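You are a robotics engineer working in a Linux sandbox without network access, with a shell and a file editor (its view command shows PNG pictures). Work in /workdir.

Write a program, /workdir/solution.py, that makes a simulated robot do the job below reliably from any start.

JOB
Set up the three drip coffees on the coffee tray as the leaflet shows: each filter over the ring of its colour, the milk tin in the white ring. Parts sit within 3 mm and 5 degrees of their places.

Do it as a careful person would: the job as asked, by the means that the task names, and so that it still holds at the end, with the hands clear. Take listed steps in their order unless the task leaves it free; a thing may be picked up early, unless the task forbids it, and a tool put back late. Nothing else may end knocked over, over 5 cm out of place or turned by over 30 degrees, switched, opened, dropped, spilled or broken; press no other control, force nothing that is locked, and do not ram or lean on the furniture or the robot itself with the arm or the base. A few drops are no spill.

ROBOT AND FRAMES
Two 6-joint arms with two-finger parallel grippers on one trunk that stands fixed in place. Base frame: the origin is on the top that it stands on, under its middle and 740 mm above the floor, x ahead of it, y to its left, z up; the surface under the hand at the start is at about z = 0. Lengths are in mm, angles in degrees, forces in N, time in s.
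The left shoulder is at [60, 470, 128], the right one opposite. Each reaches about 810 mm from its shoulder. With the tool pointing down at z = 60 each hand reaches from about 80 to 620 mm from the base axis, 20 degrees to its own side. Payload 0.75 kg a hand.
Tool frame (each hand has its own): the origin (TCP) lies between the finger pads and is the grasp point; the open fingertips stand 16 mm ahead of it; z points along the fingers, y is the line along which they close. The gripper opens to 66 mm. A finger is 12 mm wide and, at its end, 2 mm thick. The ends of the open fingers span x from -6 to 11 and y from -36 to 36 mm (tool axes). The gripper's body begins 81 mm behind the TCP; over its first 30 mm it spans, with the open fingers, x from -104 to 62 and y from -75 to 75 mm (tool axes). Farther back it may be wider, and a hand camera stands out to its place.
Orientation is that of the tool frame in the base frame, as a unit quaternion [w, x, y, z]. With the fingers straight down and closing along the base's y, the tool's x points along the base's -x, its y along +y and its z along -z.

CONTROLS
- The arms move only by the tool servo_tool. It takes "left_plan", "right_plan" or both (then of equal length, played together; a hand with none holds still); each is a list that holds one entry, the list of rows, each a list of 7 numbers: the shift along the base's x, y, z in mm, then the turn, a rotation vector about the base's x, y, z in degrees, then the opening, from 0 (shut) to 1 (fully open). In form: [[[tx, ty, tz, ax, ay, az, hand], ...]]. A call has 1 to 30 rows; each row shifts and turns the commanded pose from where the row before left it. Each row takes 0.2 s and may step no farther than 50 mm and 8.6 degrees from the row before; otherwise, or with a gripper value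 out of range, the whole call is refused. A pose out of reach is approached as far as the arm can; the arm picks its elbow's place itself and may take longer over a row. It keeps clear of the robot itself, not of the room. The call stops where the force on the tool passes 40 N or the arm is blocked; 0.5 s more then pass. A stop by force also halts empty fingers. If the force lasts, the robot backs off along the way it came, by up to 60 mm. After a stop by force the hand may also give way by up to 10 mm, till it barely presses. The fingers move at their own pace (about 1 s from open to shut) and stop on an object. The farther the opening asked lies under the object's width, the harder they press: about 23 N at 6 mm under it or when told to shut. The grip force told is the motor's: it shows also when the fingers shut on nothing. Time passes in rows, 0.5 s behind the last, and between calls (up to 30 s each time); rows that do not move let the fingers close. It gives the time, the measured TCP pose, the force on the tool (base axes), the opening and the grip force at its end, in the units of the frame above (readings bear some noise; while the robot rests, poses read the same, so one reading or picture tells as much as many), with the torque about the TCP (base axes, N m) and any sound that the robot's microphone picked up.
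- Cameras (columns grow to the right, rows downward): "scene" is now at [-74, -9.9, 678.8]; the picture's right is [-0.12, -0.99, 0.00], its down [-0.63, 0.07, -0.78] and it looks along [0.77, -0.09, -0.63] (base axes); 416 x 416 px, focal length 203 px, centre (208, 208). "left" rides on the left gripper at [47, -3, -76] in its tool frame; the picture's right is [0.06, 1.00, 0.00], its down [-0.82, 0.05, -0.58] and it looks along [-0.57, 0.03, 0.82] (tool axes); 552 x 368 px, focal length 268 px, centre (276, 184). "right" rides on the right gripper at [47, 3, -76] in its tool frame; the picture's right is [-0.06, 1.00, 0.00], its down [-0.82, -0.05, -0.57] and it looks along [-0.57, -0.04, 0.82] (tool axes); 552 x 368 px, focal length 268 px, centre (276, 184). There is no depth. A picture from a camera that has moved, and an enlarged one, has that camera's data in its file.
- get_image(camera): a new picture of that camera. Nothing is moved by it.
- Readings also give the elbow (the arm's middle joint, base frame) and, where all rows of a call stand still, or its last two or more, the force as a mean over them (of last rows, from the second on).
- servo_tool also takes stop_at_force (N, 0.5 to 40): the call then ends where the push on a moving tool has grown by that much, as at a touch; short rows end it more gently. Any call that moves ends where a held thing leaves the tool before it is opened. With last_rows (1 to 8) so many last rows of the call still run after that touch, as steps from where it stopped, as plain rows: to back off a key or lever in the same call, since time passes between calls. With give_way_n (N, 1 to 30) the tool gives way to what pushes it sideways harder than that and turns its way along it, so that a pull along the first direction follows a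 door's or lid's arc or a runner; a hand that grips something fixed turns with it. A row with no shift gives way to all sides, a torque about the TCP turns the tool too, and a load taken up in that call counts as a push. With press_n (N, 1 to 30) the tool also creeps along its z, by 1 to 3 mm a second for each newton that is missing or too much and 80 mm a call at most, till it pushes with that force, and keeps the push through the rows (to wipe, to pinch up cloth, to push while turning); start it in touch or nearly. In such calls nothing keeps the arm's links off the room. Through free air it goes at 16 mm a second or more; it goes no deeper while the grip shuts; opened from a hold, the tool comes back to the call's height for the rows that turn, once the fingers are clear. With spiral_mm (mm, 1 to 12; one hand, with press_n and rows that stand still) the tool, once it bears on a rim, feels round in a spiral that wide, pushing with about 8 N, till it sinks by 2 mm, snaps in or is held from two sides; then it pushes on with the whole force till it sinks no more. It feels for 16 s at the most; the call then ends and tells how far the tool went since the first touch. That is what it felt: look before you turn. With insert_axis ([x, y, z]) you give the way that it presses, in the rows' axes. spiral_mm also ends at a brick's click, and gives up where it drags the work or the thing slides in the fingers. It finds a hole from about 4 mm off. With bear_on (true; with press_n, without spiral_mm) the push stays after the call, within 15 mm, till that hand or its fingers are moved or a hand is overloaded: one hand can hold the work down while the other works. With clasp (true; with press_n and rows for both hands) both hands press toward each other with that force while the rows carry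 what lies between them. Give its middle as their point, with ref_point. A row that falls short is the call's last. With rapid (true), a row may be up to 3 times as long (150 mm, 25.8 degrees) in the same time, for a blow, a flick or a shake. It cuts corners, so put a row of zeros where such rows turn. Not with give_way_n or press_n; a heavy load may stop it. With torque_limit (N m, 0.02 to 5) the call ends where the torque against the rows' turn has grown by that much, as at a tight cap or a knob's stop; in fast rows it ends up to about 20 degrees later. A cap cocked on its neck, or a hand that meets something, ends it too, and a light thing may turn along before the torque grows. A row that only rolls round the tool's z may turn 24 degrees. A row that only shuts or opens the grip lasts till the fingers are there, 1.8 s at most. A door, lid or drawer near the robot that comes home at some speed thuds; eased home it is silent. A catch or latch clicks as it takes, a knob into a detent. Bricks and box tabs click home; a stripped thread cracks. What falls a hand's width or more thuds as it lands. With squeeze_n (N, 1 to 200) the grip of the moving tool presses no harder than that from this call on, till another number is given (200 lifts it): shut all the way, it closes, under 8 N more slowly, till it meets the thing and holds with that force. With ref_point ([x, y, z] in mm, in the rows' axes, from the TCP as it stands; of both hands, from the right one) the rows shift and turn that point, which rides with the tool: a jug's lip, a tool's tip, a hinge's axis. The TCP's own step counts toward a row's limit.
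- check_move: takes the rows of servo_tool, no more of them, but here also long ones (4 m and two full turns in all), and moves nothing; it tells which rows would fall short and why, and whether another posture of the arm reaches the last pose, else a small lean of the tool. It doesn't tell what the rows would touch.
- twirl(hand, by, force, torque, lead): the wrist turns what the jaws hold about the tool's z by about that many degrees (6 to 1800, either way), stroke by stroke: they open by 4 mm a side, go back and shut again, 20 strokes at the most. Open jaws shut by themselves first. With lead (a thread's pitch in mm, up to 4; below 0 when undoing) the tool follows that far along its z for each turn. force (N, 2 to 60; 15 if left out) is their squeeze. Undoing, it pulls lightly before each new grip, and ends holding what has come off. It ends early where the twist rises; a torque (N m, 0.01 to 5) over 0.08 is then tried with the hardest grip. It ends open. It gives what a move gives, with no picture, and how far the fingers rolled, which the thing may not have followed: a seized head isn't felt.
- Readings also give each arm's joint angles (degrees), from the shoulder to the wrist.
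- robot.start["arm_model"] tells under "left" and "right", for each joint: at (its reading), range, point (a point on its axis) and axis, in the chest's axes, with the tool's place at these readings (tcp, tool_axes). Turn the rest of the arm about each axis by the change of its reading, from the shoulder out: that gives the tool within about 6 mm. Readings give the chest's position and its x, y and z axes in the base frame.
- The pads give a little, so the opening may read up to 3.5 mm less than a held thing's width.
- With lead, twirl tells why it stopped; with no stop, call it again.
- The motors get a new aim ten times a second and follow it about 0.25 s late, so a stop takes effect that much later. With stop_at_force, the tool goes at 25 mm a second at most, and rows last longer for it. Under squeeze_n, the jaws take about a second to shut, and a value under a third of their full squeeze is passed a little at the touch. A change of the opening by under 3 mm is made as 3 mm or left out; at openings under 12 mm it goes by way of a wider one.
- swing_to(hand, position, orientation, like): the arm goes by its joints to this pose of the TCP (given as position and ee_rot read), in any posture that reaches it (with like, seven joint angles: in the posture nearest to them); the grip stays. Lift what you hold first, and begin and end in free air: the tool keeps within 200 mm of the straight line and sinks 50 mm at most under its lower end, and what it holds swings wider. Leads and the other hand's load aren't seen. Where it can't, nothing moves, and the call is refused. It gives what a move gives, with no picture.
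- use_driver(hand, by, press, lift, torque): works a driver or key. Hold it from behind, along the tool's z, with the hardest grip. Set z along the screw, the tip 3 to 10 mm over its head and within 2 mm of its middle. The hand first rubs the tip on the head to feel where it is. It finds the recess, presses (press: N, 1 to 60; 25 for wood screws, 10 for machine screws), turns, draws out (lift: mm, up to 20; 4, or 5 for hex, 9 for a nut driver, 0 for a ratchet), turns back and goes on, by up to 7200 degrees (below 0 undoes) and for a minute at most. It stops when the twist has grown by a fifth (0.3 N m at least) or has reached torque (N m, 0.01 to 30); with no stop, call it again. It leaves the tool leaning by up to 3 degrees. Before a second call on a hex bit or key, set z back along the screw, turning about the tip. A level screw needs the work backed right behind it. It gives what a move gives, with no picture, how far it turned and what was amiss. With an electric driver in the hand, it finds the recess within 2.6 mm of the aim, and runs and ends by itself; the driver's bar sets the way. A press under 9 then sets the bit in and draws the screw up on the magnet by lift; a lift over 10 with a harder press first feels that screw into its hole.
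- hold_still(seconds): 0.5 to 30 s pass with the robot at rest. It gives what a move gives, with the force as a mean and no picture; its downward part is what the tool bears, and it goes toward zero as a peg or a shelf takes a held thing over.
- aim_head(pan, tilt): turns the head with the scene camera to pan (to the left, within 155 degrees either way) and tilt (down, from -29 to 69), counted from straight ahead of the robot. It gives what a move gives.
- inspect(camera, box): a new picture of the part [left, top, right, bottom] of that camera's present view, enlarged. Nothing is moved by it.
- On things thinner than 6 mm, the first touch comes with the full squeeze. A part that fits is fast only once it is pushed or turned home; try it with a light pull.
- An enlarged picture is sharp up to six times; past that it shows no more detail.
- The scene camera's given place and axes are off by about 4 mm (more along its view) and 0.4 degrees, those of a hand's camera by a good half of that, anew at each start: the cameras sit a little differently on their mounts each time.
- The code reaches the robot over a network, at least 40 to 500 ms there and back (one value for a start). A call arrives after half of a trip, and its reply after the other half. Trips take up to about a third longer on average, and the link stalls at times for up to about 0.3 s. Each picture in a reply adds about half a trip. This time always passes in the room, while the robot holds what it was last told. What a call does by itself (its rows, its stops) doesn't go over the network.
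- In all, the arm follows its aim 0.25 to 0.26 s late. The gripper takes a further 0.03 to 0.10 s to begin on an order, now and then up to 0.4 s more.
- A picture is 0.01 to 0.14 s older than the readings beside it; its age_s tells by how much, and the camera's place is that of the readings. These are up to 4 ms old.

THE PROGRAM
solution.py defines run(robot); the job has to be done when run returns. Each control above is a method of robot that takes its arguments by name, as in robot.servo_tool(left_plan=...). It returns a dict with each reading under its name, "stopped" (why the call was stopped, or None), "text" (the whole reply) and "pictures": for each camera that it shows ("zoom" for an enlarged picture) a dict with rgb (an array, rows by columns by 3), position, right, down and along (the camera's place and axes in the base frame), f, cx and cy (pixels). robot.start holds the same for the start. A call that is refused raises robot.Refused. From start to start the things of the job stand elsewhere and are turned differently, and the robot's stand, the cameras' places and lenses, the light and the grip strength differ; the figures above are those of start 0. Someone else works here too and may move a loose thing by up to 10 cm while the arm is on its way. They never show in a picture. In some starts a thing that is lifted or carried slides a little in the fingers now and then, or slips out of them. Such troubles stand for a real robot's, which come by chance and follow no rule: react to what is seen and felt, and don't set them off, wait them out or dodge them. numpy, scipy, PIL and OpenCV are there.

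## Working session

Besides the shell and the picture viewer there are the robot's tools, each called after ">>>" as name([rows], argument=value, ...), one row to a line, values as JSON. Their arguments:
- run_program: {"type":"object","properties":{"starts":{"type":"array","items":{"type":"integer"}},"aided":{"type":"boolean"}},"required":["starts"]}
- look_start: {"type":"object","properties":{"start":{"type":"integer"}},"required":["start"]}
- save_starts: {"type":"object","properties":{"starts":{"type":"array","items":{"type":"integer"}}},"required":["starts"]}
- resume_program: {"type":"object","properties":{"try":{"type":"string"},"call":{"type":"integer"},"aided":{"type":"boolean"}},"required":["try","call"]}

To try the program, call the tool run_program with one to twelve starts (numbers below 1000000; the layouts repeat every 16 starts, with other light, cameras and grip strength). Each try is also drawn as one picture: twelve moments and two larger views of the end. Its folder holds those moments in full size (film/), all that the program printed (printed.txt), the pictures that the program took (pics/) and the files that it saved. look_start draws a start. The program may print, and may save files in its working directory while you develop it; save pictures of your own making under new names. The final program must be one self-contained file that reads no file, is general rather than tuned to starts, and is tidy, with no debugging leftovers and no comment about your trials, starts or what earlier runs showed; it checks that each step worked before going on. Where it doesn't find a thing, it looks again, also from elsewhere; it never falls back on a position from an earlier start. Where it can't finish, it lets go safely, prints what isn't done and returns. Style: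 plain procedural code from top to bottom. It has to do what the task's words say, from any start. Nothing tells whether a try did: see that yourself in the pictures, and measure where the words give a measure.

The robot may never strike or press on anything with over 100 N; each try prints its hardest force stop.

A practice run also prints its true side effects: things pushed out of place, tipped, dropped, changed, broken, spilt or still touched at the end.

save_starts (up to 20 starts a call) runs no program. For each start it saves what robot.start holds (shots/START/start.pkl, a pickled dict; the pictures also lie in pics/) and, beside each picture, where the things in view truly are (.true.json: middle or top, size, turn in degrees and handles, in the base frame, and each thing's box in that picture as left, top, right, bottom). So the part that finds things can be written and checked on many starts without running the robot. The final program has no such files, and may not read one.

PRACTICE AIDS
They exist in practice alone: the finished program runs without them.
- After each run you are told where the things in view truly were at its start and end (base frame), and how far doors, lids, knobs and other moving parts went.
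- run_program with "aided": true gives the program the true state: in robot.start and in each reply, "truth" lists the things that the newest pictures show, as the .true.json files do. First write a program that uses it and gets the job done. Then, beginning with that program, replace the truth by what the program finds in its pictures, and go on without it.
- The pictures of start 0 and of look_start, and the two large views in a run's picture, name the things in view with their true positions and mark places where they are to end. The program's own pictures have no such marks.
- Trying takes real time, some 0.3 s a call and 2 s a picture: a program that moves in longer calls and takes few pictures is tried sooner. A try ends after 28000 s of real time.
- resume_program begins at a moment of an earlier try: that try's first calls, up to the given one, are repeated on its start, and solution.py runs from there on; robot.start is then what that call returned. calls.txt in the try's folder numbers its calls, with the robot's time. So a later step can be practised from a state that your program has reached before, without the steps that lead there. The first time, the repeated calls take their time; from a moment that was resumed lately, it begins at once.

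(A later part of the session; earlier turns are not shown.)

```bash
cd /workdir; cat src/h_look.py src/i_track.py
```

```text
# ---------------------------------------------------------------- looking with a hand

def find_mount(arm, picture):
    """Where the hand's camera truly sits on the tool, by how it sees the open fingers."""
    view = view_of(picture)
    view["p"], view["R"] = hold_of(arm["read"], view)
    fingers = dict(new_part("fingers", None, [0, 0, 0]), lines=FINGER_LINES)
    steps = np.c_[view["R"].T * [[0.6], [0.6], [1.5]], np.zeros((3, 3))]
    twist, _ = best_twist(view, *visible_outline(view, fingers, []),
                          twist_grid((steps[0], 12), (steps[1], 12), (steps[2], 6)), np.zeros(3), 1.2)
    shift_body(view, -twist, np.zeros(3))
    share, _ = fit([(view, fingers)], [loose([view], 3, 0.3, [0, 0, 10])], [], (3, 2, 1.5))[0]
    return share, (view["p"], view["R"])


def carried(pose, hold):
    """The place and axes of something that rides with the tool."""
    return {"p": pose[0] + pose[1] @ hold[0], "R": pose[1] @ hold[1]}


def hand_view(arm, picture):
    view = dict(view_of(picture), **carried(pose_of(arm), arm["mount"]))
    position, axes = arm["mount"]
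    view["blocks"] = gripper_blocks((-position @ axes, axes.T), arm["width"], 1.5, False)
    return view


def fade_nearby_error(arm):
    """Lets go of the error that held only where the hand last looked from."""
    position = pose_of(arm)[0]
    kept = 0.95 * np.exp(-np.linalg.norm(position - arm["looked_from"]) / 150)
    arm["looked_from"] = position
    arm["errors"][NEARBY] *= kept
    arm["spread"][NEARBY] *= kept
    arm["spread"][:, NEARBY] *= kept
    arm["spread"][NEARBY, NEARBY] += (1 - kept ** 2) * np.diag(ERROR_SIZES[NEARBY] ** 2)


def error_slopes(arm):
    """How the tool's true pose changes with each of the arm's errors."""
    pose = pose_of(arm)
    return np.array([twist_between(pose, true_pose(arm["hand"], arm["q"], arm["errors"] + step)) / step.sum()
                     for step in np.diag(0.01 * ERROR_SIZES)]).T


def coarse_twist(view, sightings, parts, spread, pivot):
    """The twist of the hand, within its spread, that lays the known things on the edges."""
    outlines = [visible_outline(view, part, parts) for _, part in sightings]
    points, tangents = (np.vstack(each) for each in zip(*outlines))
    if len(points) < 30:
        return np.zeros(6)
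    sample = points[::len(points) // 60 + 1]
    slopes = np.array([(project(view, pivot + (sample - pivot) @ turn(step[3:]).T + step[:3])
                        - project(view, sample)).ravel() / 1e-4 for step in 1e-4 * np.eye(6)]).T
    root = np.linalg.cholesky(spread)
    _, sizes, ways = np.linalg.svd(slopes @ root / np.sqrt(len(sample)), full_matrices=False)
    axes = [(root @ way * 3 / count, count) for way, size, most in zip(ways, sizes, (22, 22, 5, 3))
            if (count := min(most, int(1.5 * size)))]
    if not axes:
        return np.zeros(6)
    return -best_twist(view, points, tangents, twist_grid(*axes), pivot, 1.5)[0]


def in_sight(view, parts, farthest):
    middles = np.array([middle_of(part) for part in parts])
    depths = (middles - view["p"]) @ view["R"][:, 2]
    seen = inside(view, project(view, middles), -80) & (depths > 20) & (depths < farthest)
    return [part for part, shows in zip(parts, seen) if shows]


def between_pads(part, pose):
    """The unknown for a held part: it can shift and swing along the pads, but hardly across."""
    unknown = loose([part], [3, 0.6, 3], [1.5, 4, 1.5], pose[0] + 10 * pose[1][:, 2])
    frame = np.kron(np.eye(2), pose[1])
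    unknown["prior"] = frame @ unknown["prior"] @ frame.T
    return unknown


def follow_handles(view, part, others):
    """Turns a chamber about its axis, by up to 25 degrees, till its handles lie on their edges."""
    for degrees, count in ((1.5, 16), (0.4, 6)):
        points, tangents = visible_outline(view, part, others, 1.0)
        own = np.linalg.norm(((points - part["p"]) @ part["R"])[:, :2], axis=1) > 30
        if own.sum() < 15:
            return
        twists = twist_grid((np.r_[0, 0, 0, degrees * DEG * part["R"][:, 2]], count))
        twist, score = best_twist(view, points[own], tangents[own], twists, part["p"], 1.2)
        if score < 0.2:
            return
        shift_body(part, twist, part["p"])


def find_held(view, part, pose, others):
    """Fits the held part; if it isn't where it was, searches along the pads. Returns its share."""
    share, _ = fit([(view, part)], [between_pads(part, pose)], others)[0]
    pivot, (x, y, z) = pose[0] + 10 * pose[1][:, 2], pose[1].T
    twists = twist_grid((np.r_[x, 0, 0, 0], 10), (np.r_[z, 0, 0, 0], 12), (np.r_[0, 0, 0, 2 * DEG * y], 10))
    before = dict(part)
    for swung, enough in ((0, 0.7), (35, 0.5), (-35, 0.5)):
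        if share >= enough:
            break
        trial = dict(before)
        shift_body(trial, np.r_[0, 0, 0, swung * DEG * y], pivot)
        points, tangents = visible_outline(view, trial, others)
        if len(points) > 10:
            shift_body(trial, best_twist(view, points, tangents, twists, pivot, 2.0)[0], pivot)
        better, count = fit([(view, trial)], [between_pads(trial, pose)], others)[0]
        if better > share + 0.1 and count > 30:
            part.update(p=trial["p"], R=trial["R"])
            share = better
    if part["kind"] == "chamber":
        follow_handles(view, part, others)
    return share


def find_again(view, part, others):
    """Searches a finger's width around a part's place, also for it tipped. Returns its share."""
    trial = dict(part)
    pixel = np.linalg.norm(middle_of(part) - view["p"]) / view["f"]
    for shift, degrees in ((3.0, 5.0), (1.0, 2.0)):
        points, tangents = visible_outline(view, trial, others)
        if len(points) < 20:
            return 0
        pivot = points.mean(0)
        twists = tilts_and_shifts(trial, [(shift, 4), (shift, 4), (shift, 3)], degrees, 3)
        blur = max(1.0, round(0.6 * shift / pixel))
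        shift_body(trial, best_twist(view, points, tangents, twists, pivot, blur)[0], pivot)
    share, _ = fit([(view, trial)], [loose([trial], 3, 3, pivot)], others, (3, 2, 1.5, 1.5))[0]
    if share > max(0.5, part.get("share", 0) + 0.1):
        part.update(p=trial["p"], R=trial["R"], share=share)
    return part.get("share", 0)


def look(robot, world, arm, watched=None, shift=1.0, degrees=0.2):
    """Takes a picture with the hand and learns from it where the hand truly is.

    The held part and the watched one are fitted too, the latter as far as the shift and
    the degrees allow. Both get "share", the share of their outline that was found, and
    the view that is returned gets that share for all that stands in sight. What should
    show but doesn't is marked as doubted.
    """
    fade_nearby_error(arm)
    picture = robot.get_image(camera=arm["hand"])["pictures"][arm["hand"]]
    view, pose, held = hand_view(arm, picture), pose_of(arm), arm["held"]
    riders = [view]
    if held:
        held.update(carried(pose, arm["hold"]))
        held["share"] = find_held(view, held, pose, standing(world, held))
        arm["hold"] = hold_of(pose, held)
        riders.append(held)
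    if watched:
        watched["share"] = 0
    parts = in_sight(view, standing(world, held), 650)
    if not parts:
        return dict(view, share=0)
    marks = [dict(part) for part in parts]
    slopes = error_slopes(arm)
    spread = slopes @ arm["spread"] @ slopes.T
    hand = {"bodies": riders, "pivot": pose[0], "prior": np.linalg.inv(spread)}
    sightings = [(view, mark) for mark in marks]
    hand["twist"] = coarse_twist(view, sightings, marks + riders[1:], spread, pose[0])
    for body in riders:
        shift_body(body, hand["twist"], pose[0])
    unknowns = [loose([mark], shift, degrees, mark["p"]) if part is watched
                else loose([mark], [0.5, 0.5, 0.3], 0.2, mark["p"]) for part, mark in zip(parts, marks)]
    support = fit(sightings, [hand] + unknowns, marks + riders[1:], (7, 5, 3, 2, 1.5, 1.5))
    found = sum(share * count for share, count in support) / (sum(count for _, count in support) + 20)
    if found > 0.3:
        gain = arm["spread"] @ slopes.T @ hand["prior"]
        arm["errors"] += gain @ hand["twist"]
        arm["spread"] -= gain @ (spread - hand["spread"]) @ gain.T
        for part, mark, (share, count) in zip(parts, marks, support):
            if part is watched:
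                part["share"] = share
                if share > 0.35:
                    part.update(p=mark["p"], R=mark["R"])
            elif share < 0.2 and count > 45:
                part["doubted"] = True
    if held:
        held.update(carried(pose_of(arm), arm["hold"]))
    return dict(view, share=found, **carried(pose_of(arm), arm["mount"]))


def check_place(robot, world, arm, part, shift, degrees):
    """Looks at a part at rest and corrects its place. Returns the view if it was found."""
    view = look(robot, world, arm, part, shift, degrees)
    if part["share"] < (0.4 if part["kind"] == "disc" and part.get("seat") else 0.6):
        find_again(view, part, standing(world, part))
    if part["kind"] == "chamber" and part["share"] > 0.4:
        if not part.get("handles"):
            turn_handles(view, part, standing(world, part))
        follow_handles(view, part, standing(world, part))
    if part["kind"] == "tin" and part["share"] > 0.4 and is_fallen(part):
        read_label(view, part, standing(world, part))
    return view if part["share"] > 0.4 else None


def overlooking(hand, place, distance, height, swerve=0):
    """A pose from which the hand's camera has the place in sight, so far out from the shoulder."""
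    heading = heading_of(hand, place)
    position = SHOULDER[hand] * [1, 1, 0] + about_z(heading) @ [distance, 0, height]
    return leaned(hand, (position, pointing(heading + swerve * DEG, max(0, distance - 400) / 4 * DEG)), 20)


def get_bearings(robot, world, arm):
    """Finds the camera's mount, then the arm's errors from two high views of the tray.

    Returns whether the hand made out the things on the table.
    """
    hand, tray = arm["hand"], world["tray"]["p"]
    own_side = tray + 0.45 * (SHOULDER[hand] - tray) * [0, 1, 0]
    best, good = -1, 0
    for place, distance, height, swerve in ((own_side, 400, 210, 0), (tray, 480, 215, 8),
                                            (tray, 440, 240, -8), (own_side, 450, 180, 0)):
        if not travel(robot, world, arm, overlooking(hand, place, distance, height, swerve)):
            continue
        if best < 0.8:
            share, mount = find_mount(arm, robot.get_image(camera=hand)["pictures"][hand])
            if share > best:
                best, arm["mount"] = share, mount
        good += look(robot, world, arm)["share"] > 0.3
        if good == 2:
            break
    return good > 0


# ---------------------------------------------------------------- keeping track of the table

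def note_changes(world):
    """Marks where the head's picture has changed, but for the known parts, and where parts were lost."""
    first, now = world["head"]["tones"], world["latest"]["tones"]
    difference = now * np.median((first + 1) / (now + 1)) - first
    mask = np.clip(np.linalg.norm(cv2.GaussianBlur(difference, (0, 0), 0.6), axis=2) / 14 - 0.6, 0, 1)
    mask = cv2.morphologyEx(mask, cv2.MORPH_CLOSE, np.ones((7, 7)))
    for parts, mark in ((world["lost"], 0.5), (world["parts"], 0)):
        for part in parts:
            pixels = project(world["head"], skin_in_place(part))
            shape = cv2.fillConvexPoly(0 * mask, cv2.convexHull(np.int32(np.rint(pixels))), 1)
            mask = np.maximum(mask, mark * shape) if mark else mask * (1 - shape)
    world["changed"] = cv2.GaussianBlur(mask, (0, 0), 1.2)


def survey(robot, world, area):
    """With both hands parked, an enlarged view of an area of the table."""
    for arm in world["arms"].values():
        park(robot, world, arm)
    whole = robot.get_image(camera="scene")["pictures"]["scene"]
    world["latest"] = view_of(whole)
    world.setdefault("head", world["latest"])
    corners = box_corners([*area[0], 0], [*area[1], 100])
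    return head_view(world, stitched(whole, head_tiles(robot, world, corners, 70)))


def first_survey(robot, world):
    """Finds the tray, the mat, the leaflet and the parts. Returns whether the tray was found."""
    for pan, tilt in ((-6, 50), (0, 44), (-12, 56)):
        robot.aim_head(pan=pan, tilt=tilt)
        world.pop("head", None)
        view = survey(robot, world, WORK_AREA)
        if found := find_rings(view, []):
            break
    else:
        return False
    world["rings"], world["tray"] = found
    world["mat"] = find_mat(view, world["tray"])
    refine_head(view, world, False)
    world["mat"] = find_mat(view, world["tray"])
    find_parts(view, world, WORK_AREA)
    refine_head(view, world, False)
    world["mat"] = find_mat(view, world["tray"])
    refine_head(view, world, True)
    world["leaflet"], world["ground"] = find_leaflet(world["head"]), ground_of(world)
    return True


def forget(world, part):
    """Strikes off a part that isn't where it was thought to be, and what sat on it."""
    world["parts"] = [other for other in world["parts"] if other is not part]
    world["lost"].append(part)
    for other in world["parts"]:
        if other.get("seat") is part:
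            forget(world, other)


def follow_tray(view, world):
    """Finds the tray anew if it has been moved, and with it what stands on it."""
    rings = [dict(ring) for ring in world["rings"].values()]
    placed = [part for part in world["parts"] if part.get("ring")]
    support = fit([(view, ring) for ring in rings], [loose(rings, 0.3, 0.1, world["tray"]["p"])],
                  world["parts"], (2, 1.5))
    if sum((share - 0.25) * count for share, count in support) > 0:
        return
    found = find_rings(view, [])
    if found and np.linalg.norm(found[1]["p"] - world["tray"]["p"]) > 3:
        old, new = ([rings[colour]["p"] for colour in ("white", "red")] for rings in (world["rings"], found[0]))
        twist = np.r_[found[1]["p"] - world["tray"]["p"], turn_of(aligning(unit(old[0] - old[1]), unit(new[0] - new[1])))]
        for body in placed + list(world["rings"].values()) + [world["tray"]]:
            shift_body(body, twist, world["tray"]["p"])
        world["ground"] = ground_of(world)


def look_over(robot, world, place, height):
    """Takes the nearer hand to where its camera looks down on a place. Returns its arm, or None."""
    hand = nearer_hand(place)
    arm = world["arms"][hand]
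    far = np.linalg.norm((place - SHOULDER[hand])[:2])
    pose = overlooking(hand, place, np.interp(far, [180, 480, 640, 760], [100, 400, 470, 500]), height)
    arm["opening"] = FULL_OPENING
    return arm if make_ready(robot, world, arm) and travel(robot, world, arm, pose) else None


def borne_out(robot, world, part):
    """Whether a close look with a hand shows the part where it was found."""
    place = middle_of(part)
    arm = look_over(robot, world, place, 150) or look_over(robot, world, place, 260)
    return bool(arm and check_place(robot, world, arm, part, 2.0, 3.0))


def search(robot, world, view, area, likely, least):
    """Looks for the missing parts, fallen ones too, and has a hand check the weaker finds."""
    found = find_parts(view, world, area, likely, True, least)
    for part in found:
        if part["share"] < 0.8 and not borne_out(robot, world, part):
            forget(world, part)
    return found


def search_by_hand(robot, world):
    """Looks for the missing parts with the hands: where they were last, then all over the mat."""
    mat = world["mat"]
    places = [part["p"] for part in world["lost"][::-1]
              if (part["kind"], part["colour"]) in missing_parts(world)]
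    places = places[:4] + [mat["p"] + mat["R"] @ [x, y, 0] for x, y in (
        (150, 100), (110, 330), (-110, 300), (150, -100), (110, -330), (-110, -300))]
    for place in places:
        if not (missing_parts(world) and (arm := look_over(robot, world, place, 235))):
            continue
        view = look(robot, world, arm)
        for part in world["lost"][::-1]:
            if ((part["kind"], part["colour"]) in missing_parts(world) and part.get("ring")
                    and placed_part(world, part["kind"], part["ring"]) is None
                    and placed_part(world, SEATS[part["kind"]][0], part["ring"]) is part["seat"]):
                part["share"] = 0
                if find_again(view, part, standing(world)) > 0.65:
                    world["parts"].append(part)
                    judge_seat(view, world, part)
        search(robot, world, view, np.clip([place[:2] - 150, place[:2] + 150], *TABLE_AREA), anywhere, 0.5)


def resurvey(robot, world):
    """Looks over the table again, and finds anew the parts that aren't where they were."""
    view = survey(robot, world, TABLE_AREA)
    follow_tray(view, world)
    covered = [part.get("seat") for part in world["parts"]]
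    for part in world["parts"]:
        part["costs"] = {}
        if part["kind"] in ("glass", "plate") and any(part is seat for seat in covered):
            continue
        trial = dict(part)
        share, count = fit([(view, trial)], [freedom(world, trial)], standing(world, part))[0]
        if share < (0.2 if part.get("ring") else 0.35) if count > 25 else part.get("doubted") and not part.get("ring"):
            forget(world, part)
        elif not part.get("ring") and share > 0.5 and np.linalg.norm(trial["p"] - part["p"]) > 3:
            part.update(p=trial["p"], R=trial["R"])
    for part in standing(world):
        part.pop("doubted", None)
    note_changes(world)
    likely = partial(changed_at, world)
    find_parts(view, world, TABLE_AREA, likely, least=0.8)
    for _ in range(3):
        if not search(robot, world, view, TABLE_AREA, likely, 0.42):
            break
    search_by_hand(robot, world)


def make_ready(robot, world, arm):
    """Gets the other hand out of the way. Returns whether this one knows where it is."""
    for other in world["arms"].values():
        if other is not arm:
            park(robot, world, other)
    arm["ready"] = arm.get("ready") or get_bearings(robot, world, arm)
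    return arm["ready"]


def measure_reach(robot, world):
    """Gets both hands' bearings, and shifts the map to lie as far away as the arms find it."""
    ways, gains = [], []
    for hand, arm in world["arms"].items():
        make_ready(robot, world, arm)
        heading = heading_of(hand, world["tray"]["p"] + [180, 0, 0])
        pose = SHOULDER[hand] + about_z(heading) @ [720, 0, -100], pointing(heading, 60 * DEG)
        read = forward(hand, joints_for(arm, pose))[:2]
        ways.append(about_z(heading)[:2, 0])
        gains.append(inverse(hand, *read)[1] - inverse(hand, *pose)[1])
    shift = np.r_[np.clip(-np.linalg.solve(ways, gains), -20, 20), 0]
    for body in standing(world) + [world["tray"], world["mat"], world["head"]]:
        body["p"] = body["p"] + shift
    for arm in world["arms"].values():
        arm["errors"][SHOULDER_SHIFT] += shift
    world["leaflet"], world["ground"] = find_leaflet(world["head"]), ground_of(world)


def set_level(view, world, part, height):
    """Fits a part anew that is known to stand level at that height."""
    rim = part["p"] + part["R"][:, 2] * SHAPES[part["kind"]]["rims"][0][1]
    part.update(p=np.r_[rim[:2], height], R=about_z(yaw_of(part["R"])))
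    fit([(view, part)], [loose([part], [1.5, 1.5, 0.2], [0.05, 0.05, 0.5], part["p"])],
        standing(world, part), (2.5, 2, 1.5))


def judge_seat(view, world, part):
    """Notes how a part over its ring is amiss, if it is, and whether to set it once more."""
    goal = goal_of(world, part["kind"], part["ring"])
    seated = abs(part["p"][2] - goal["p"][2]) < 2.5 and tilt_of(part) < 4.5 * DEG
    if seated:
        set_level(view, world, part, goal["p"][2])
    off = np.linalg.norm((part["p"] - world["rings"][part["ring"]]["p"])[:2])
    mendable = np.linalg.norm((part["p"] - goal["p"])[:2]) > 1 and part["kind"] != "disc"
    turned = 0
    if part["kind"] == "chamber":
        turned = abs((yaw_of(part["R"]) - yaw_of(goal["R"]) + np.pi / 2) % np.pi - np.pi / 2)
    part["fault"] = ("doesn't sit level" if not seated else "is off its place" if off > 3
                     else "is turned" if turned > 5 * DEG else None)
    part["settings"] = part.get("settings", 0) + 1
    part["again"] = (part["settings"] < (5 if part["fault"] else 3)
                     and (not seated or turned > 3 * DEG or off > 2.2 and mendable))
```

```bash
cd /workdir; cat src/g_motion.py src/j_job.py
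```

```text
# ---------------------------------------------------------------- moving an arm

# The hand lies off its reading by: joint offsets, sag of four joints per N m, shift and
# tilt of the shoulder, shift and tilt of the tool, and a rest that holds only nearby.
ERROR_SIZES = np.r_[np.array([1, 1, 1, 2, 2, 3, 0.3, 0.5, 2, 2]) * DEG, 6, 6, 3, 0.5 * DEG, 0.5 * DEG,
                    0.7, 0.7, 0.7, 0.3 * DEG, 0.3 * DEG, [0.5] * 3, [0.12 * DEG] * 3]
SHOULDER_SHIFT, NEARBY = slice(10, 13), slice(20, 26)
# A joint rests off its command by a sag, and by friction against its last motion.
SAG_PER_TORQUE = np.array([0, -0.18, -0.13, -1.6, -1.0, 0]) * DEG
FRICTION = np.array([0.33, 0.15, 0, 0, 0.1, 0.2]) * DEG
FRICTION_PER_TORQUE = np.array([0, 0.09, 0.135, 0, 0, 0]) * DEG
MOST_LEAD = np.array([0.8, 0.8, 2.0, 0.8, 2.0, 0.8]) * DEG
SQUEEZE = 16
NUDGE = 4.0


def new_arm(hand, reply):
    arm = {"hand": hand, "errors": np.zeros(len(ERROR_SIZES)), "spread": np.diag(ERROR_SIZES ** 2),
           "directions": np.zeros(6), "lead": np.zeros(6), "opening": FULL_OPENING, "held": None,
           "looked_from": np.zeros(3)}
    note_reading(arm, reply)
    return arm


def note_reading(arm, reply):
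    hand = arm["hand"]
    w, x, y, z = reply[hand + "_ee_rot"]
    arm["read"] = np.array(reply[hand + "_position"], float), Rotation.from_quat([x, y, z, w]).as_matrix()
    arm["q"] = inverse(hand, *arm["read"])[0]
    arm["width"] = reply[hand + "_opening"]
    arm["posture"] = list(reply[hand + "_joint angles"])


def true_pose(hand, q, errors):
    """Where the tool truly is at these joint readings."""
    sag = np.r_[0, errors[6:10], 0] * gravity_torques(hand, q)
    position, axes = forward(hand, q + errors[:6] + sag)[:2]
    tilt = turn([*errors[13:15], 0])
    position = tilt @ (position + axes @ errors[15:18] - SHOULDER[hand]) + SHOULDER[hand]
    return (position + errors[SHOULDER_SHIFT] + errors[20:23],
            turn(errors[23:]) @ tilt @ axes @ turn([*errors[18:20], 0]))


def pose_of(arm):
    return true_pose(arm["hand"], arm["q"], arm["errors"])


def twist_between(start, end):
    return np.r_[end[0] - start[0], turn_of(end[1] @ start[1].T)]


def joints_for(arm, pose):
    """The readings at which the tool truly takes the pose; short of reach it leans more."""
    hand, aim = arm["hand"], pose
    for _ in range(3):
        q = inverse(hand, *aim)[0]
        read, true = forward(hand, q), true_pose(hand, q, arm["errors"])
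        aim = read[0] + pose[0] - true[0], pose[1] @ true[1].T @ read[1]
    return inverse(hand, *leaned(hand, aim, 2))[0]


def lag_of(arm, q, directions):
    """How far the commands lead the joints when these come in the given directions."""
    torques = gravity_torques(arm["hand"], q)
    return SAG_PER_TORQUE * torques + directions * (FRICTION + FRICTION_PER_TORQUE * np.abs(torques))


def command_for(arm, q, directions):
    command = q + lag_of(arm, q, directions) + arm["lead"]
    command[2] = max(command[2], LOWEST[2])
    return forward(arm["hand"], command)[:2]


def swing(robot, arm, command):
    """Moves the arm by its joints, which also makes its commanded pose known."""
    x, y, z, w = Rotation.from_matrix(command[1]).as_quat().tolist()
    try:
        note_reading(arm, robot.swing_to(hand=arm["hand"], position=command[0].tolist(),
                                         orientation=[w, x, y, z], like=arm["posture"]))
    except robot.Refused:
        command = arm["read"]
    arm["command"] = command


def send(robot, arm, commands):
    """Plays commanded poses as rows. Returns whether they ran without a stop."""
    rows = []
    for command in commands:
        twist = twist_between(arm["command"], command) / [1, 1, 1, DEG, DEG, DEG]
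        count = int(max(np.linalg.norm(twist[:3]) / 48, np.linalg.norm(twist[3:]) / 8.4)) + 1
        rows += [[*(twist / count).tolist(), arm["opening"] / FULL_OPENING]] * count
        arm["command"] = command
    for first in range(0, len(rows), 30):
        plan = {arm["hand"] + "_plan": [rows[first:first + 30]]}
        try:
            reply = robot.servo_tool(**plan, squeeze_n=SQUEEZE)
        except robot.Refused:
            reply = dict(robot.hold_still(seconds=0.5), stopped="refused")
        note_reading(arm, reply)
        if reply["stopped"]:
            arm["directions"], arm["lead"] = np.zeros(6), np.zeros(6)
            swing(robot, arm, command_for(arm, arm["q"], 0))
            return False
    return True


def set_opening(robot, arm, opening):
    arm["opening"] = min(opening, FULL_OPENING)
    return send(robot, arm, [arm["command"]] * 2)


def follow(robot, arm, corners):
    """Takes the tool along straight legs, each begun and ended slowly."""
    pose, q, commands = pose_of(arm), arm["q"], []
    arm["lead"] = np.zeros(6)
    for corner in corners:
        way = distance_between(pose, corner)
        times = np.linspace(0, 1, int(min(27, 2 + way / 40 + 0.7 * np.sqrt(way))) + 1)
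        shares = times ** 2 * (3 - 2 * times)
        path = np.array([q] + [joints_for(arm, each)
                               for each in poses_between(arm["hand"], pose, corner, shares[1:])])
        directions = np.clip(np.diff(path, axis=0) / np.diff(shares)[:, None] / (0.04 * DEG), -1, 1)
        leg = [command_for(arm, q, 0.7 * directions[0])]
        leg += [command_for(arm, each, direction) for each, direction in zip(path[1:], directions)]
        if len(commands) + len(leg) > 29:
            if not send(robot, arm, commands):
                return False
            commands = []
        pose, q, commands = corner, path[-1], commands + leg
        arm["directions"] = directions[-1]
    return send(robot, arm, commands)


def place_of(pose, point):
    return pose[0] + pose[1] @ point


def nudge(robot, arm, shift, axes, point, way):
    """A small step that shifts a point of the tool, and turns the tool toward the axes if it can.

    The wrist makes the fine corrections. The three big joints stick, so they only go on
    in the directions that the way of approach asks of them.
    """
    hand, q, last = arm["hand"], arm["q"], arm["directions"]
    position, read, joint_axes, joint_points = forward(hand, q)
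    slopes = np.c_[np.cross(joint_axes, position + read @ point - joint_points), joint_axes].T
    onward = np.linalg.solve(slopes, np.r_[way, 0, 0, 0])
    allowed = np.where(np.abs(onward) > 0.04 * DEG, np.sign(onward), np.rint(last))[:3]
    low = np.r_[np.where(allowed < 0, -1, -1e-6), -1, -1, -1]
    high = np.r_[np.where(allowed > 0, 1, 1e-6), 1, 1, 1]
    weights = 1 / np.array([0.3, 0.3, 0.6, 1.5 * DEG, 1.5 * DEG, 1.0 * DEG])
    wanted = np.r_[shift, turn_of(axes @ pose_of(arm)[1].T)]
    step = lsq_linear(np.vstack([slopes * weights[:, None], np.eye(6) / (5 * DEG)]),
                      np.r_[wanted * weights, np.zeros(6)], (low, high)).x
    lead = inverse(hand, *arm["command"])[0] - q - lag_of(arm, q, last)
    arm["lead"] = np.clip((arm["lead"] + lead) / 2, -MOST_LEAD, MOST_LEAD)
    arm["directions"] = np.where(np.abs(step) > 0.02 * DEG, np.sign(step), last)
    return send(robot, arm, [command_for(arm, q + step, arm["directions"])])


def ease_to(robot, arm, pose, point, way, tolerance, gate=0.0):
    """Feeds a point of the tool along the way to where the pose puts it, and mends its aim.

    The gate, so far before the end, is passed only when well aimed. Returns whether the
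    point got there, or stuck just short of it and well past the gate.
    """
    waits, pushes, nearest, outside = 0, 0, np.inf, True
    for _ in range(30):
        miss = place_of(pose, point) - place_of(pose_of(arm), point)
        ahead = miss @ way
        aside = miss - ahead * way
        if ahead < nearest - 1:
            nearest, pushes = ahead, 0
        if outside and ahead < gate:
            waits, outside = 0, False
        advance = np.clip(ahead, 0, NUDGE)
        if ahead < 1.2 and np.linalg.norm(aside) < tolerance + max(0, -ahead - 1) / 2 + waits / 8:
            return True
        if ahead > gate > 0 and np.linalg.norm(aside) > 1.1 + waits / 8:
            advance = min(advance, max(0, ahead - gate - 3))
        waits += advance < 1.2
        pushes += advance / NUDGE / (2 if ahead > gate + 4 > 4 else 1)
        if pushes > 4.5:
            break
        if not nudge(robot, arm, aside + advance * way, pose[1], point, way):
            return False
    return ahead < (min(gate - 2, 4) if gate else 2.5)


def travel(robot, world, arm, pose, anyhow=False):
    """Takes the hand and what it holds to a pose, over the things in between.

    With anyhow, it takes the highest way where no way keeps the usual room.
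    """
    hand, held, start = arm["hand"], arm["held"], pose_of(arm)
    load = None if held is None else load_of(held, arm["hold"])
    opening = arm["width"] if held else max(arm["width"], arm["opening"])
    corners = route(world, hand, start, pose, opening, standing(world, held), load)
    if corners is None:
        if not anyhow:
            return False
        corners = [raised(hand, start, 320, 0), raised(hand, pose, 320, 0), pose]
    ways = [distance_between(a, b) for a, b in zip([start] + corners, corners)]
    return follow(robot, arm, [corner for corner, way in zip(corners[:-1], ways) if way > 1] + [pose])


def park(robot, world, arm):
    """Takes the hand out of the way and out of the head camera's sight."""
    home = HOME[arm["hand"]], pointing(0, 0)
    for _ in range(3):
        if distance_between(pose_of(arm), home) > 50:
            travel(robot, world, arm, home, anyhow=True)


# ---------------------------------------------------------------- taking and setting down

PINCH = np.array([0, 0, 10.0])
# A part is let go this far over its seat, so that it isn't dragged along it.
FALL = 2.8


def release(robot, arm, opening):
    """Opens the fingers and draws them back along their length."""
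    arm["held"] = None
    set_opening(robot, arm, opening)
    follow(robot, arm, [backed_off(pose_of(arm), BACK_OFF)])


def check_hold(robot, world, arm, seat=None):
    """Looks how the part sits in the fingers. Returns what went wrong, or None."""
    view = look(robot, world, arm, seat, 0.7)
    if arm["held"]["share"] < 0.35:
        return "it can't be made out in the fingers"
    return "its seat can't be made out" if seat and view["share"] < 0.3 else None


def still_holds(arm):
    return arm["width"] > arm["gripped"] - 6


def take(robot, world, arm, move):
    """Grips and lifts the part. Returns what went wrong, or None."""
    part = move["part"]
    low, _, width, wide, _ = grip_of(part, move["lean"])
    arm["opening"] = wide
    planned = gripping(part, move["lean"], move["take"])
    if not travel(robot, world, arm, backed_off(planned, BACK_OFF)):
        return "the hand didn't get to it"
    if not check_place(robot, world, arm, part, 1.0, 0.3 if tilt_of(part) < DEG else 3.0):
        forget(world, part)
        return "it isn't where it was"
    pose = gripping(part, move["lean"], move["take"])
    if distance_between(planned, pose) > 20 or any(other.get("doubted") for other in standing(world)):
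        return "things have moved"
    pose = leaned(arm["hand"], pose, 3)
    if not (follow(robot, arm, [backed_off(pose, 16)]) and ease_to(robot, arm, pose, PINCH, pose[1][:, 2], 1.3)):
        release(robot, arm, wide)
        return "the fingers didn't get round it"
    set_opening(robot, arm, 0)
    if abs(arm["width"] + 1 - width) > 4.5:
        release(robot, arm, wide)
        forget(world, part)
        return "the fingers didn't close on it"
    pose = pose_of(arm)
    pinched = part["p"] + part["R"][:, 2] * low
    part["p"] = part["p"] - pose[1][:, 1] * ((pinched - pose[0]) @ pose[1][:, 1])
    arm.update(held=part, hold=hold_of(pose, part), gripped=arm["width"])
    lifted = shifted(pose, (LIFT + depth_of(part)) * UP)
    part.update(seat=None, ring=None, costs={})
    if not (follow(robot, arm, [lifted]) and still_holds(arm)):
        return "it didn't come up with the hand"
    return check_hold(robot, world, arm)


def present_goal(world, move):
    """The move's goal by the latest knowledge of its seat."""
    goal = move["goal"]
    if goal.get("ring") is None:
        return goal
    return setting_down(goal_of(world, goal["kind"], goal["ring"]), move["lean"], move["put"])


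def putting(world, arm, move):
    """The tool's pose that brings the part, as it is held, to its goal; None if there is none."""
    hand, (place, held_axes), goal = arm["hand"], arm["hold"], present_goal(world, move)
    seat = goal.get("seat")
    others = [part for part in standing(world, arm["held"]) if part is not seat]
    for swerve in (0,) if goal["kind"] == "chamber" and seat else (0, 10, -10, 20, -20):
        axes = gripping(goal, move["lean"], move["put"] + swerve * DEG)[1]
        axes = aligning(axes @ held_axes[:, 2], goal["R"][:, 2]) @ axes
        if goal["kind"] == "chamber" and seat:
            off = yaw_of(goal["R"]) - yaw_of(axes @ held_axes)
            axes = about_z((off + np.pi / 2) % np.pi - np.pi / 2) @ axes
        level = axes
        for _ in range(3):
            axes = leaned(hand, (goal["p"] - axes @ place, axes), 3)[1]
        if np.linalg.norm(turn_of(axes @ level.T)) > 2.5 * DEG:
            continue
        for higher in range(25 if goal["kind"] == "disc" and seat else 4):
            pose = goal["p"] - axes @ place + higher * UP, axes
            points, margins = robot_points(hand, [pose, backed_off(pose, 20)], grip_of(goal, move["lean"])[4])
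            if (clearance(points, margins, others, [world["leaflet"]]).min() > -2 and reach_left(hand, pose) > 0
                    and clearance(points, margins, [seat] if seat else [], world["ground"]).min() > -1):
                return pose
    return None


def put(robot, world, arm, move, anyhow=False):
    """Carries the held part to its goal and lowers it. Returns what went wrong, or None."""
    hand, goal = arm["hand"], move["goal"]
    seat = goal.get("seat")
    watched = seat if seat and seat["kind"] != "ring" else None
    for _ in range(3):
        if (pose := putting(world, arm, move)) is None:
            return "it has shifted too far in the fingers"
        rim = goal["p"][2] + move["rise"] - HOVER
        gate = max(0, rim - place_of(pose, arm["hold"][0])[2])
        over = leaned(hand, shifted(pose, (gate + HOVER) * UP), 5)
        if not (travel(robot, world, arm, over, anyhow) and still_holds(arm)):
            return "it didn't get to its place"
        for stop_at_height, tolerance in ((FALL, 0.7), (FALL, 0.9)) if seat else ((1.5, 3),):
            if (trouble := check_hold(robot, world, arm, watched)) and not anyhow:
                return trouble
            if (pose := putting(world, arm, move)) is None:
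                return "it has shifted too far in the fingers"
            arrived = ease_to(robot, arm, shifted(pose, stop_at_height * UP), arm["hold"][0], -UP, tolerance,
                              gate - stop_at_height)
            if not still_holds(arm):
                return "it slipped out"
            if not arrived:
                break
        if arrived or anyhow:
            return None
        follow(robot, arm, [over])
    return "it doesn't go into its seat"


def let_go(robot, world, arm, move):
    """Opens the fingers, backs off, and looks whether the part stands where it should."""
    part, goal = arm["held"], move["goal"]
    part.update(carried(pose_of(arm), arm["hold"]))
    release(robot, arm, grip_of(part, move["lean"])[4])
    if goal.get("ring"):
        height = goal_of(world, part["kind"], goal["ring"])["p"][2]
    else:
        height = resting(world, part["p"][None, :2])[0][0, 2]
    if not is_fallen(goal):
        part.update(p=np.r_[part["p"][:2], height], R=aligning(part["R"][:, 2], UP) @ part["R"],
                    seat=goal.get("seat"), ring=goal.get("ring"))
    if not (view := check_place(robot, world, arm, part, [2, 2, 1], [1.5, 1.5, 3])):
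        forget(world, part)
        return "it isn't where it was let go"
    if goal.get("ring"):
        judge_seat(view, world, part)
    elif rests_level(world, part):
        set_level(view, world, part, height)
    return None


def set_aside(robot, world, arm, move):
    """After trouble, sets down what the hand holds on a free spot nearby."""
    part, hand = arm["held"], arm["hand"]
    here = pose_of(arm)[0]
    spots = sorted(free_spots(world, part), key=lambda pair: np.linalg.norm((pair[0] - here)[:2]) / 50
                   + max(0, 30 - pair[1]) / 4 + stretch(hand, pair[0]))
    for spot, _ in spots[::2]:
        if not still_holds(arm):
            break
        azimuth = heading_of(hand, spot)
        stop = setting_down(dict(part, p=spot, R=np.eye(3), seat=None, ring=None), move["lean"], azimuth)
        if is_fallen(move["goal"]):
            stop = laid_at(move["goal"], spot, azimuth)
        aside = dict(move, goal=stop, put=azimuth, rise=HOVER)
        if putting(world, arm, aside) is not None and put(robot, world, arm, aside, anyhow=True) is None:
            let_go(robot, world, arm, aside)
            return
    lose(robot, world, arm, move)


def lose(robot, world, arm, move):
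    """Takes the hand away from a part that has left it, and notes where that part may be."""
    part, goal = arm["held"], move["goal"]
    part.update(carried(pose_of(arm), arm["hold"]))
    if goal.get("ring") and np.linalg.norm((part["p"] - goal["p"])[:2]) < 20:
        part.update({key: goal_of(world, part["kind"], goal["ring"])[key] for key in ("p", "seat", "ring")})
    forget(world, part)
    release(robot, arm, arm["width"] + 6 if still_holds(arm) else grip_of(part, move["lean"])[4])


def do_move(robot, world, move):
    """Takes a part and sets it down. Returns what went wrong, or None."""
    arm, part = world["arms"][move["hand"]], move["part"]
    if not make_ready(robot, world, arm):
        return "the hand's camera doesn't make out the table"
    trouble = take(robot, world, arm, move) or put(robot, world, arm, move)
    if trouble is None:
        return let_go(robot, world, arm, move)
    if arm["held"] and not still_holds(arm):
        lose(robot, world, arm, move)
        return "it slipped out"
    part.setdefault("failed", []).append(move)
    if arm["held"]:
        set_aside(robot, world, arm, move)
    return trouble


# ---------------------------------------------------------------- the job

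MOST_MOVES, MOST_TROUBLES = 70, 14


def name_of(kind, colour):
    return f"{colour} {kind}" if colour else kind


def set_up(robot, world):
    """Moves part after part. It ends when a fresh look shows nothing more that can be done."""
    measure_reach(robot, world)
    search_by_hand(robot, world)
    troubles, just_looked = 0, False
    for _ in range(MOST_MOVES):
        move = next_move(world)
        if move is None and just_looked or troubles == MOST_TROUBLES:
            return
        trouble = do_move(robot, world, move) if move else None
        if trouble:
            print(f"The {name_of(move['part']['kind'], move['part']['colour'])}: {trouble}.")
            troubles += 1
        just_looked = move is None
        if just_looked:
            for part in list(filter(is_fallen, world["parts"])):
                forget(world, part)
        if trouble or move is None or any(part.get("doubted") for part in standing(world)):
            resurvey(robot, world)


def report(world):
    faults = [f"there is no {goal['kind']} at the {goal['ring']} ring" for goal in open_goals(world, COUNT)]
    faults += [f"the {part['kind']} at the {part['ring']} ring {part['fault']}"
               for part in world["parts"] if part.get("ring") and part["fault"]]
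    print("Not done: " + "; ".join(faults) + "." if faults else "The three coffees and the tin are set up.")


def run(robot):
    world = {"arms": {hand: new_arm(hand, robot.start) for hand in HANDS}, "parts": [], "lost": []}
    rows = [[[0, 0, 20, 0, 0, 0, 1]] * 2]
    robot.servo_tool(left_plan=rows, right_plan=rows)
    for hand, arm in world["arms"].items():
        swing(robot, arm, (HOME[hand], pointing(0, 0)))
    if not first_survey(robot, world):
        print("Not done: the coffee tray wasn't found, and nothing was moved.")
        return
    set_up(robot, world)
    for arm in world["arms"].values():
        park(robot, world, arm)
    report(world)
```

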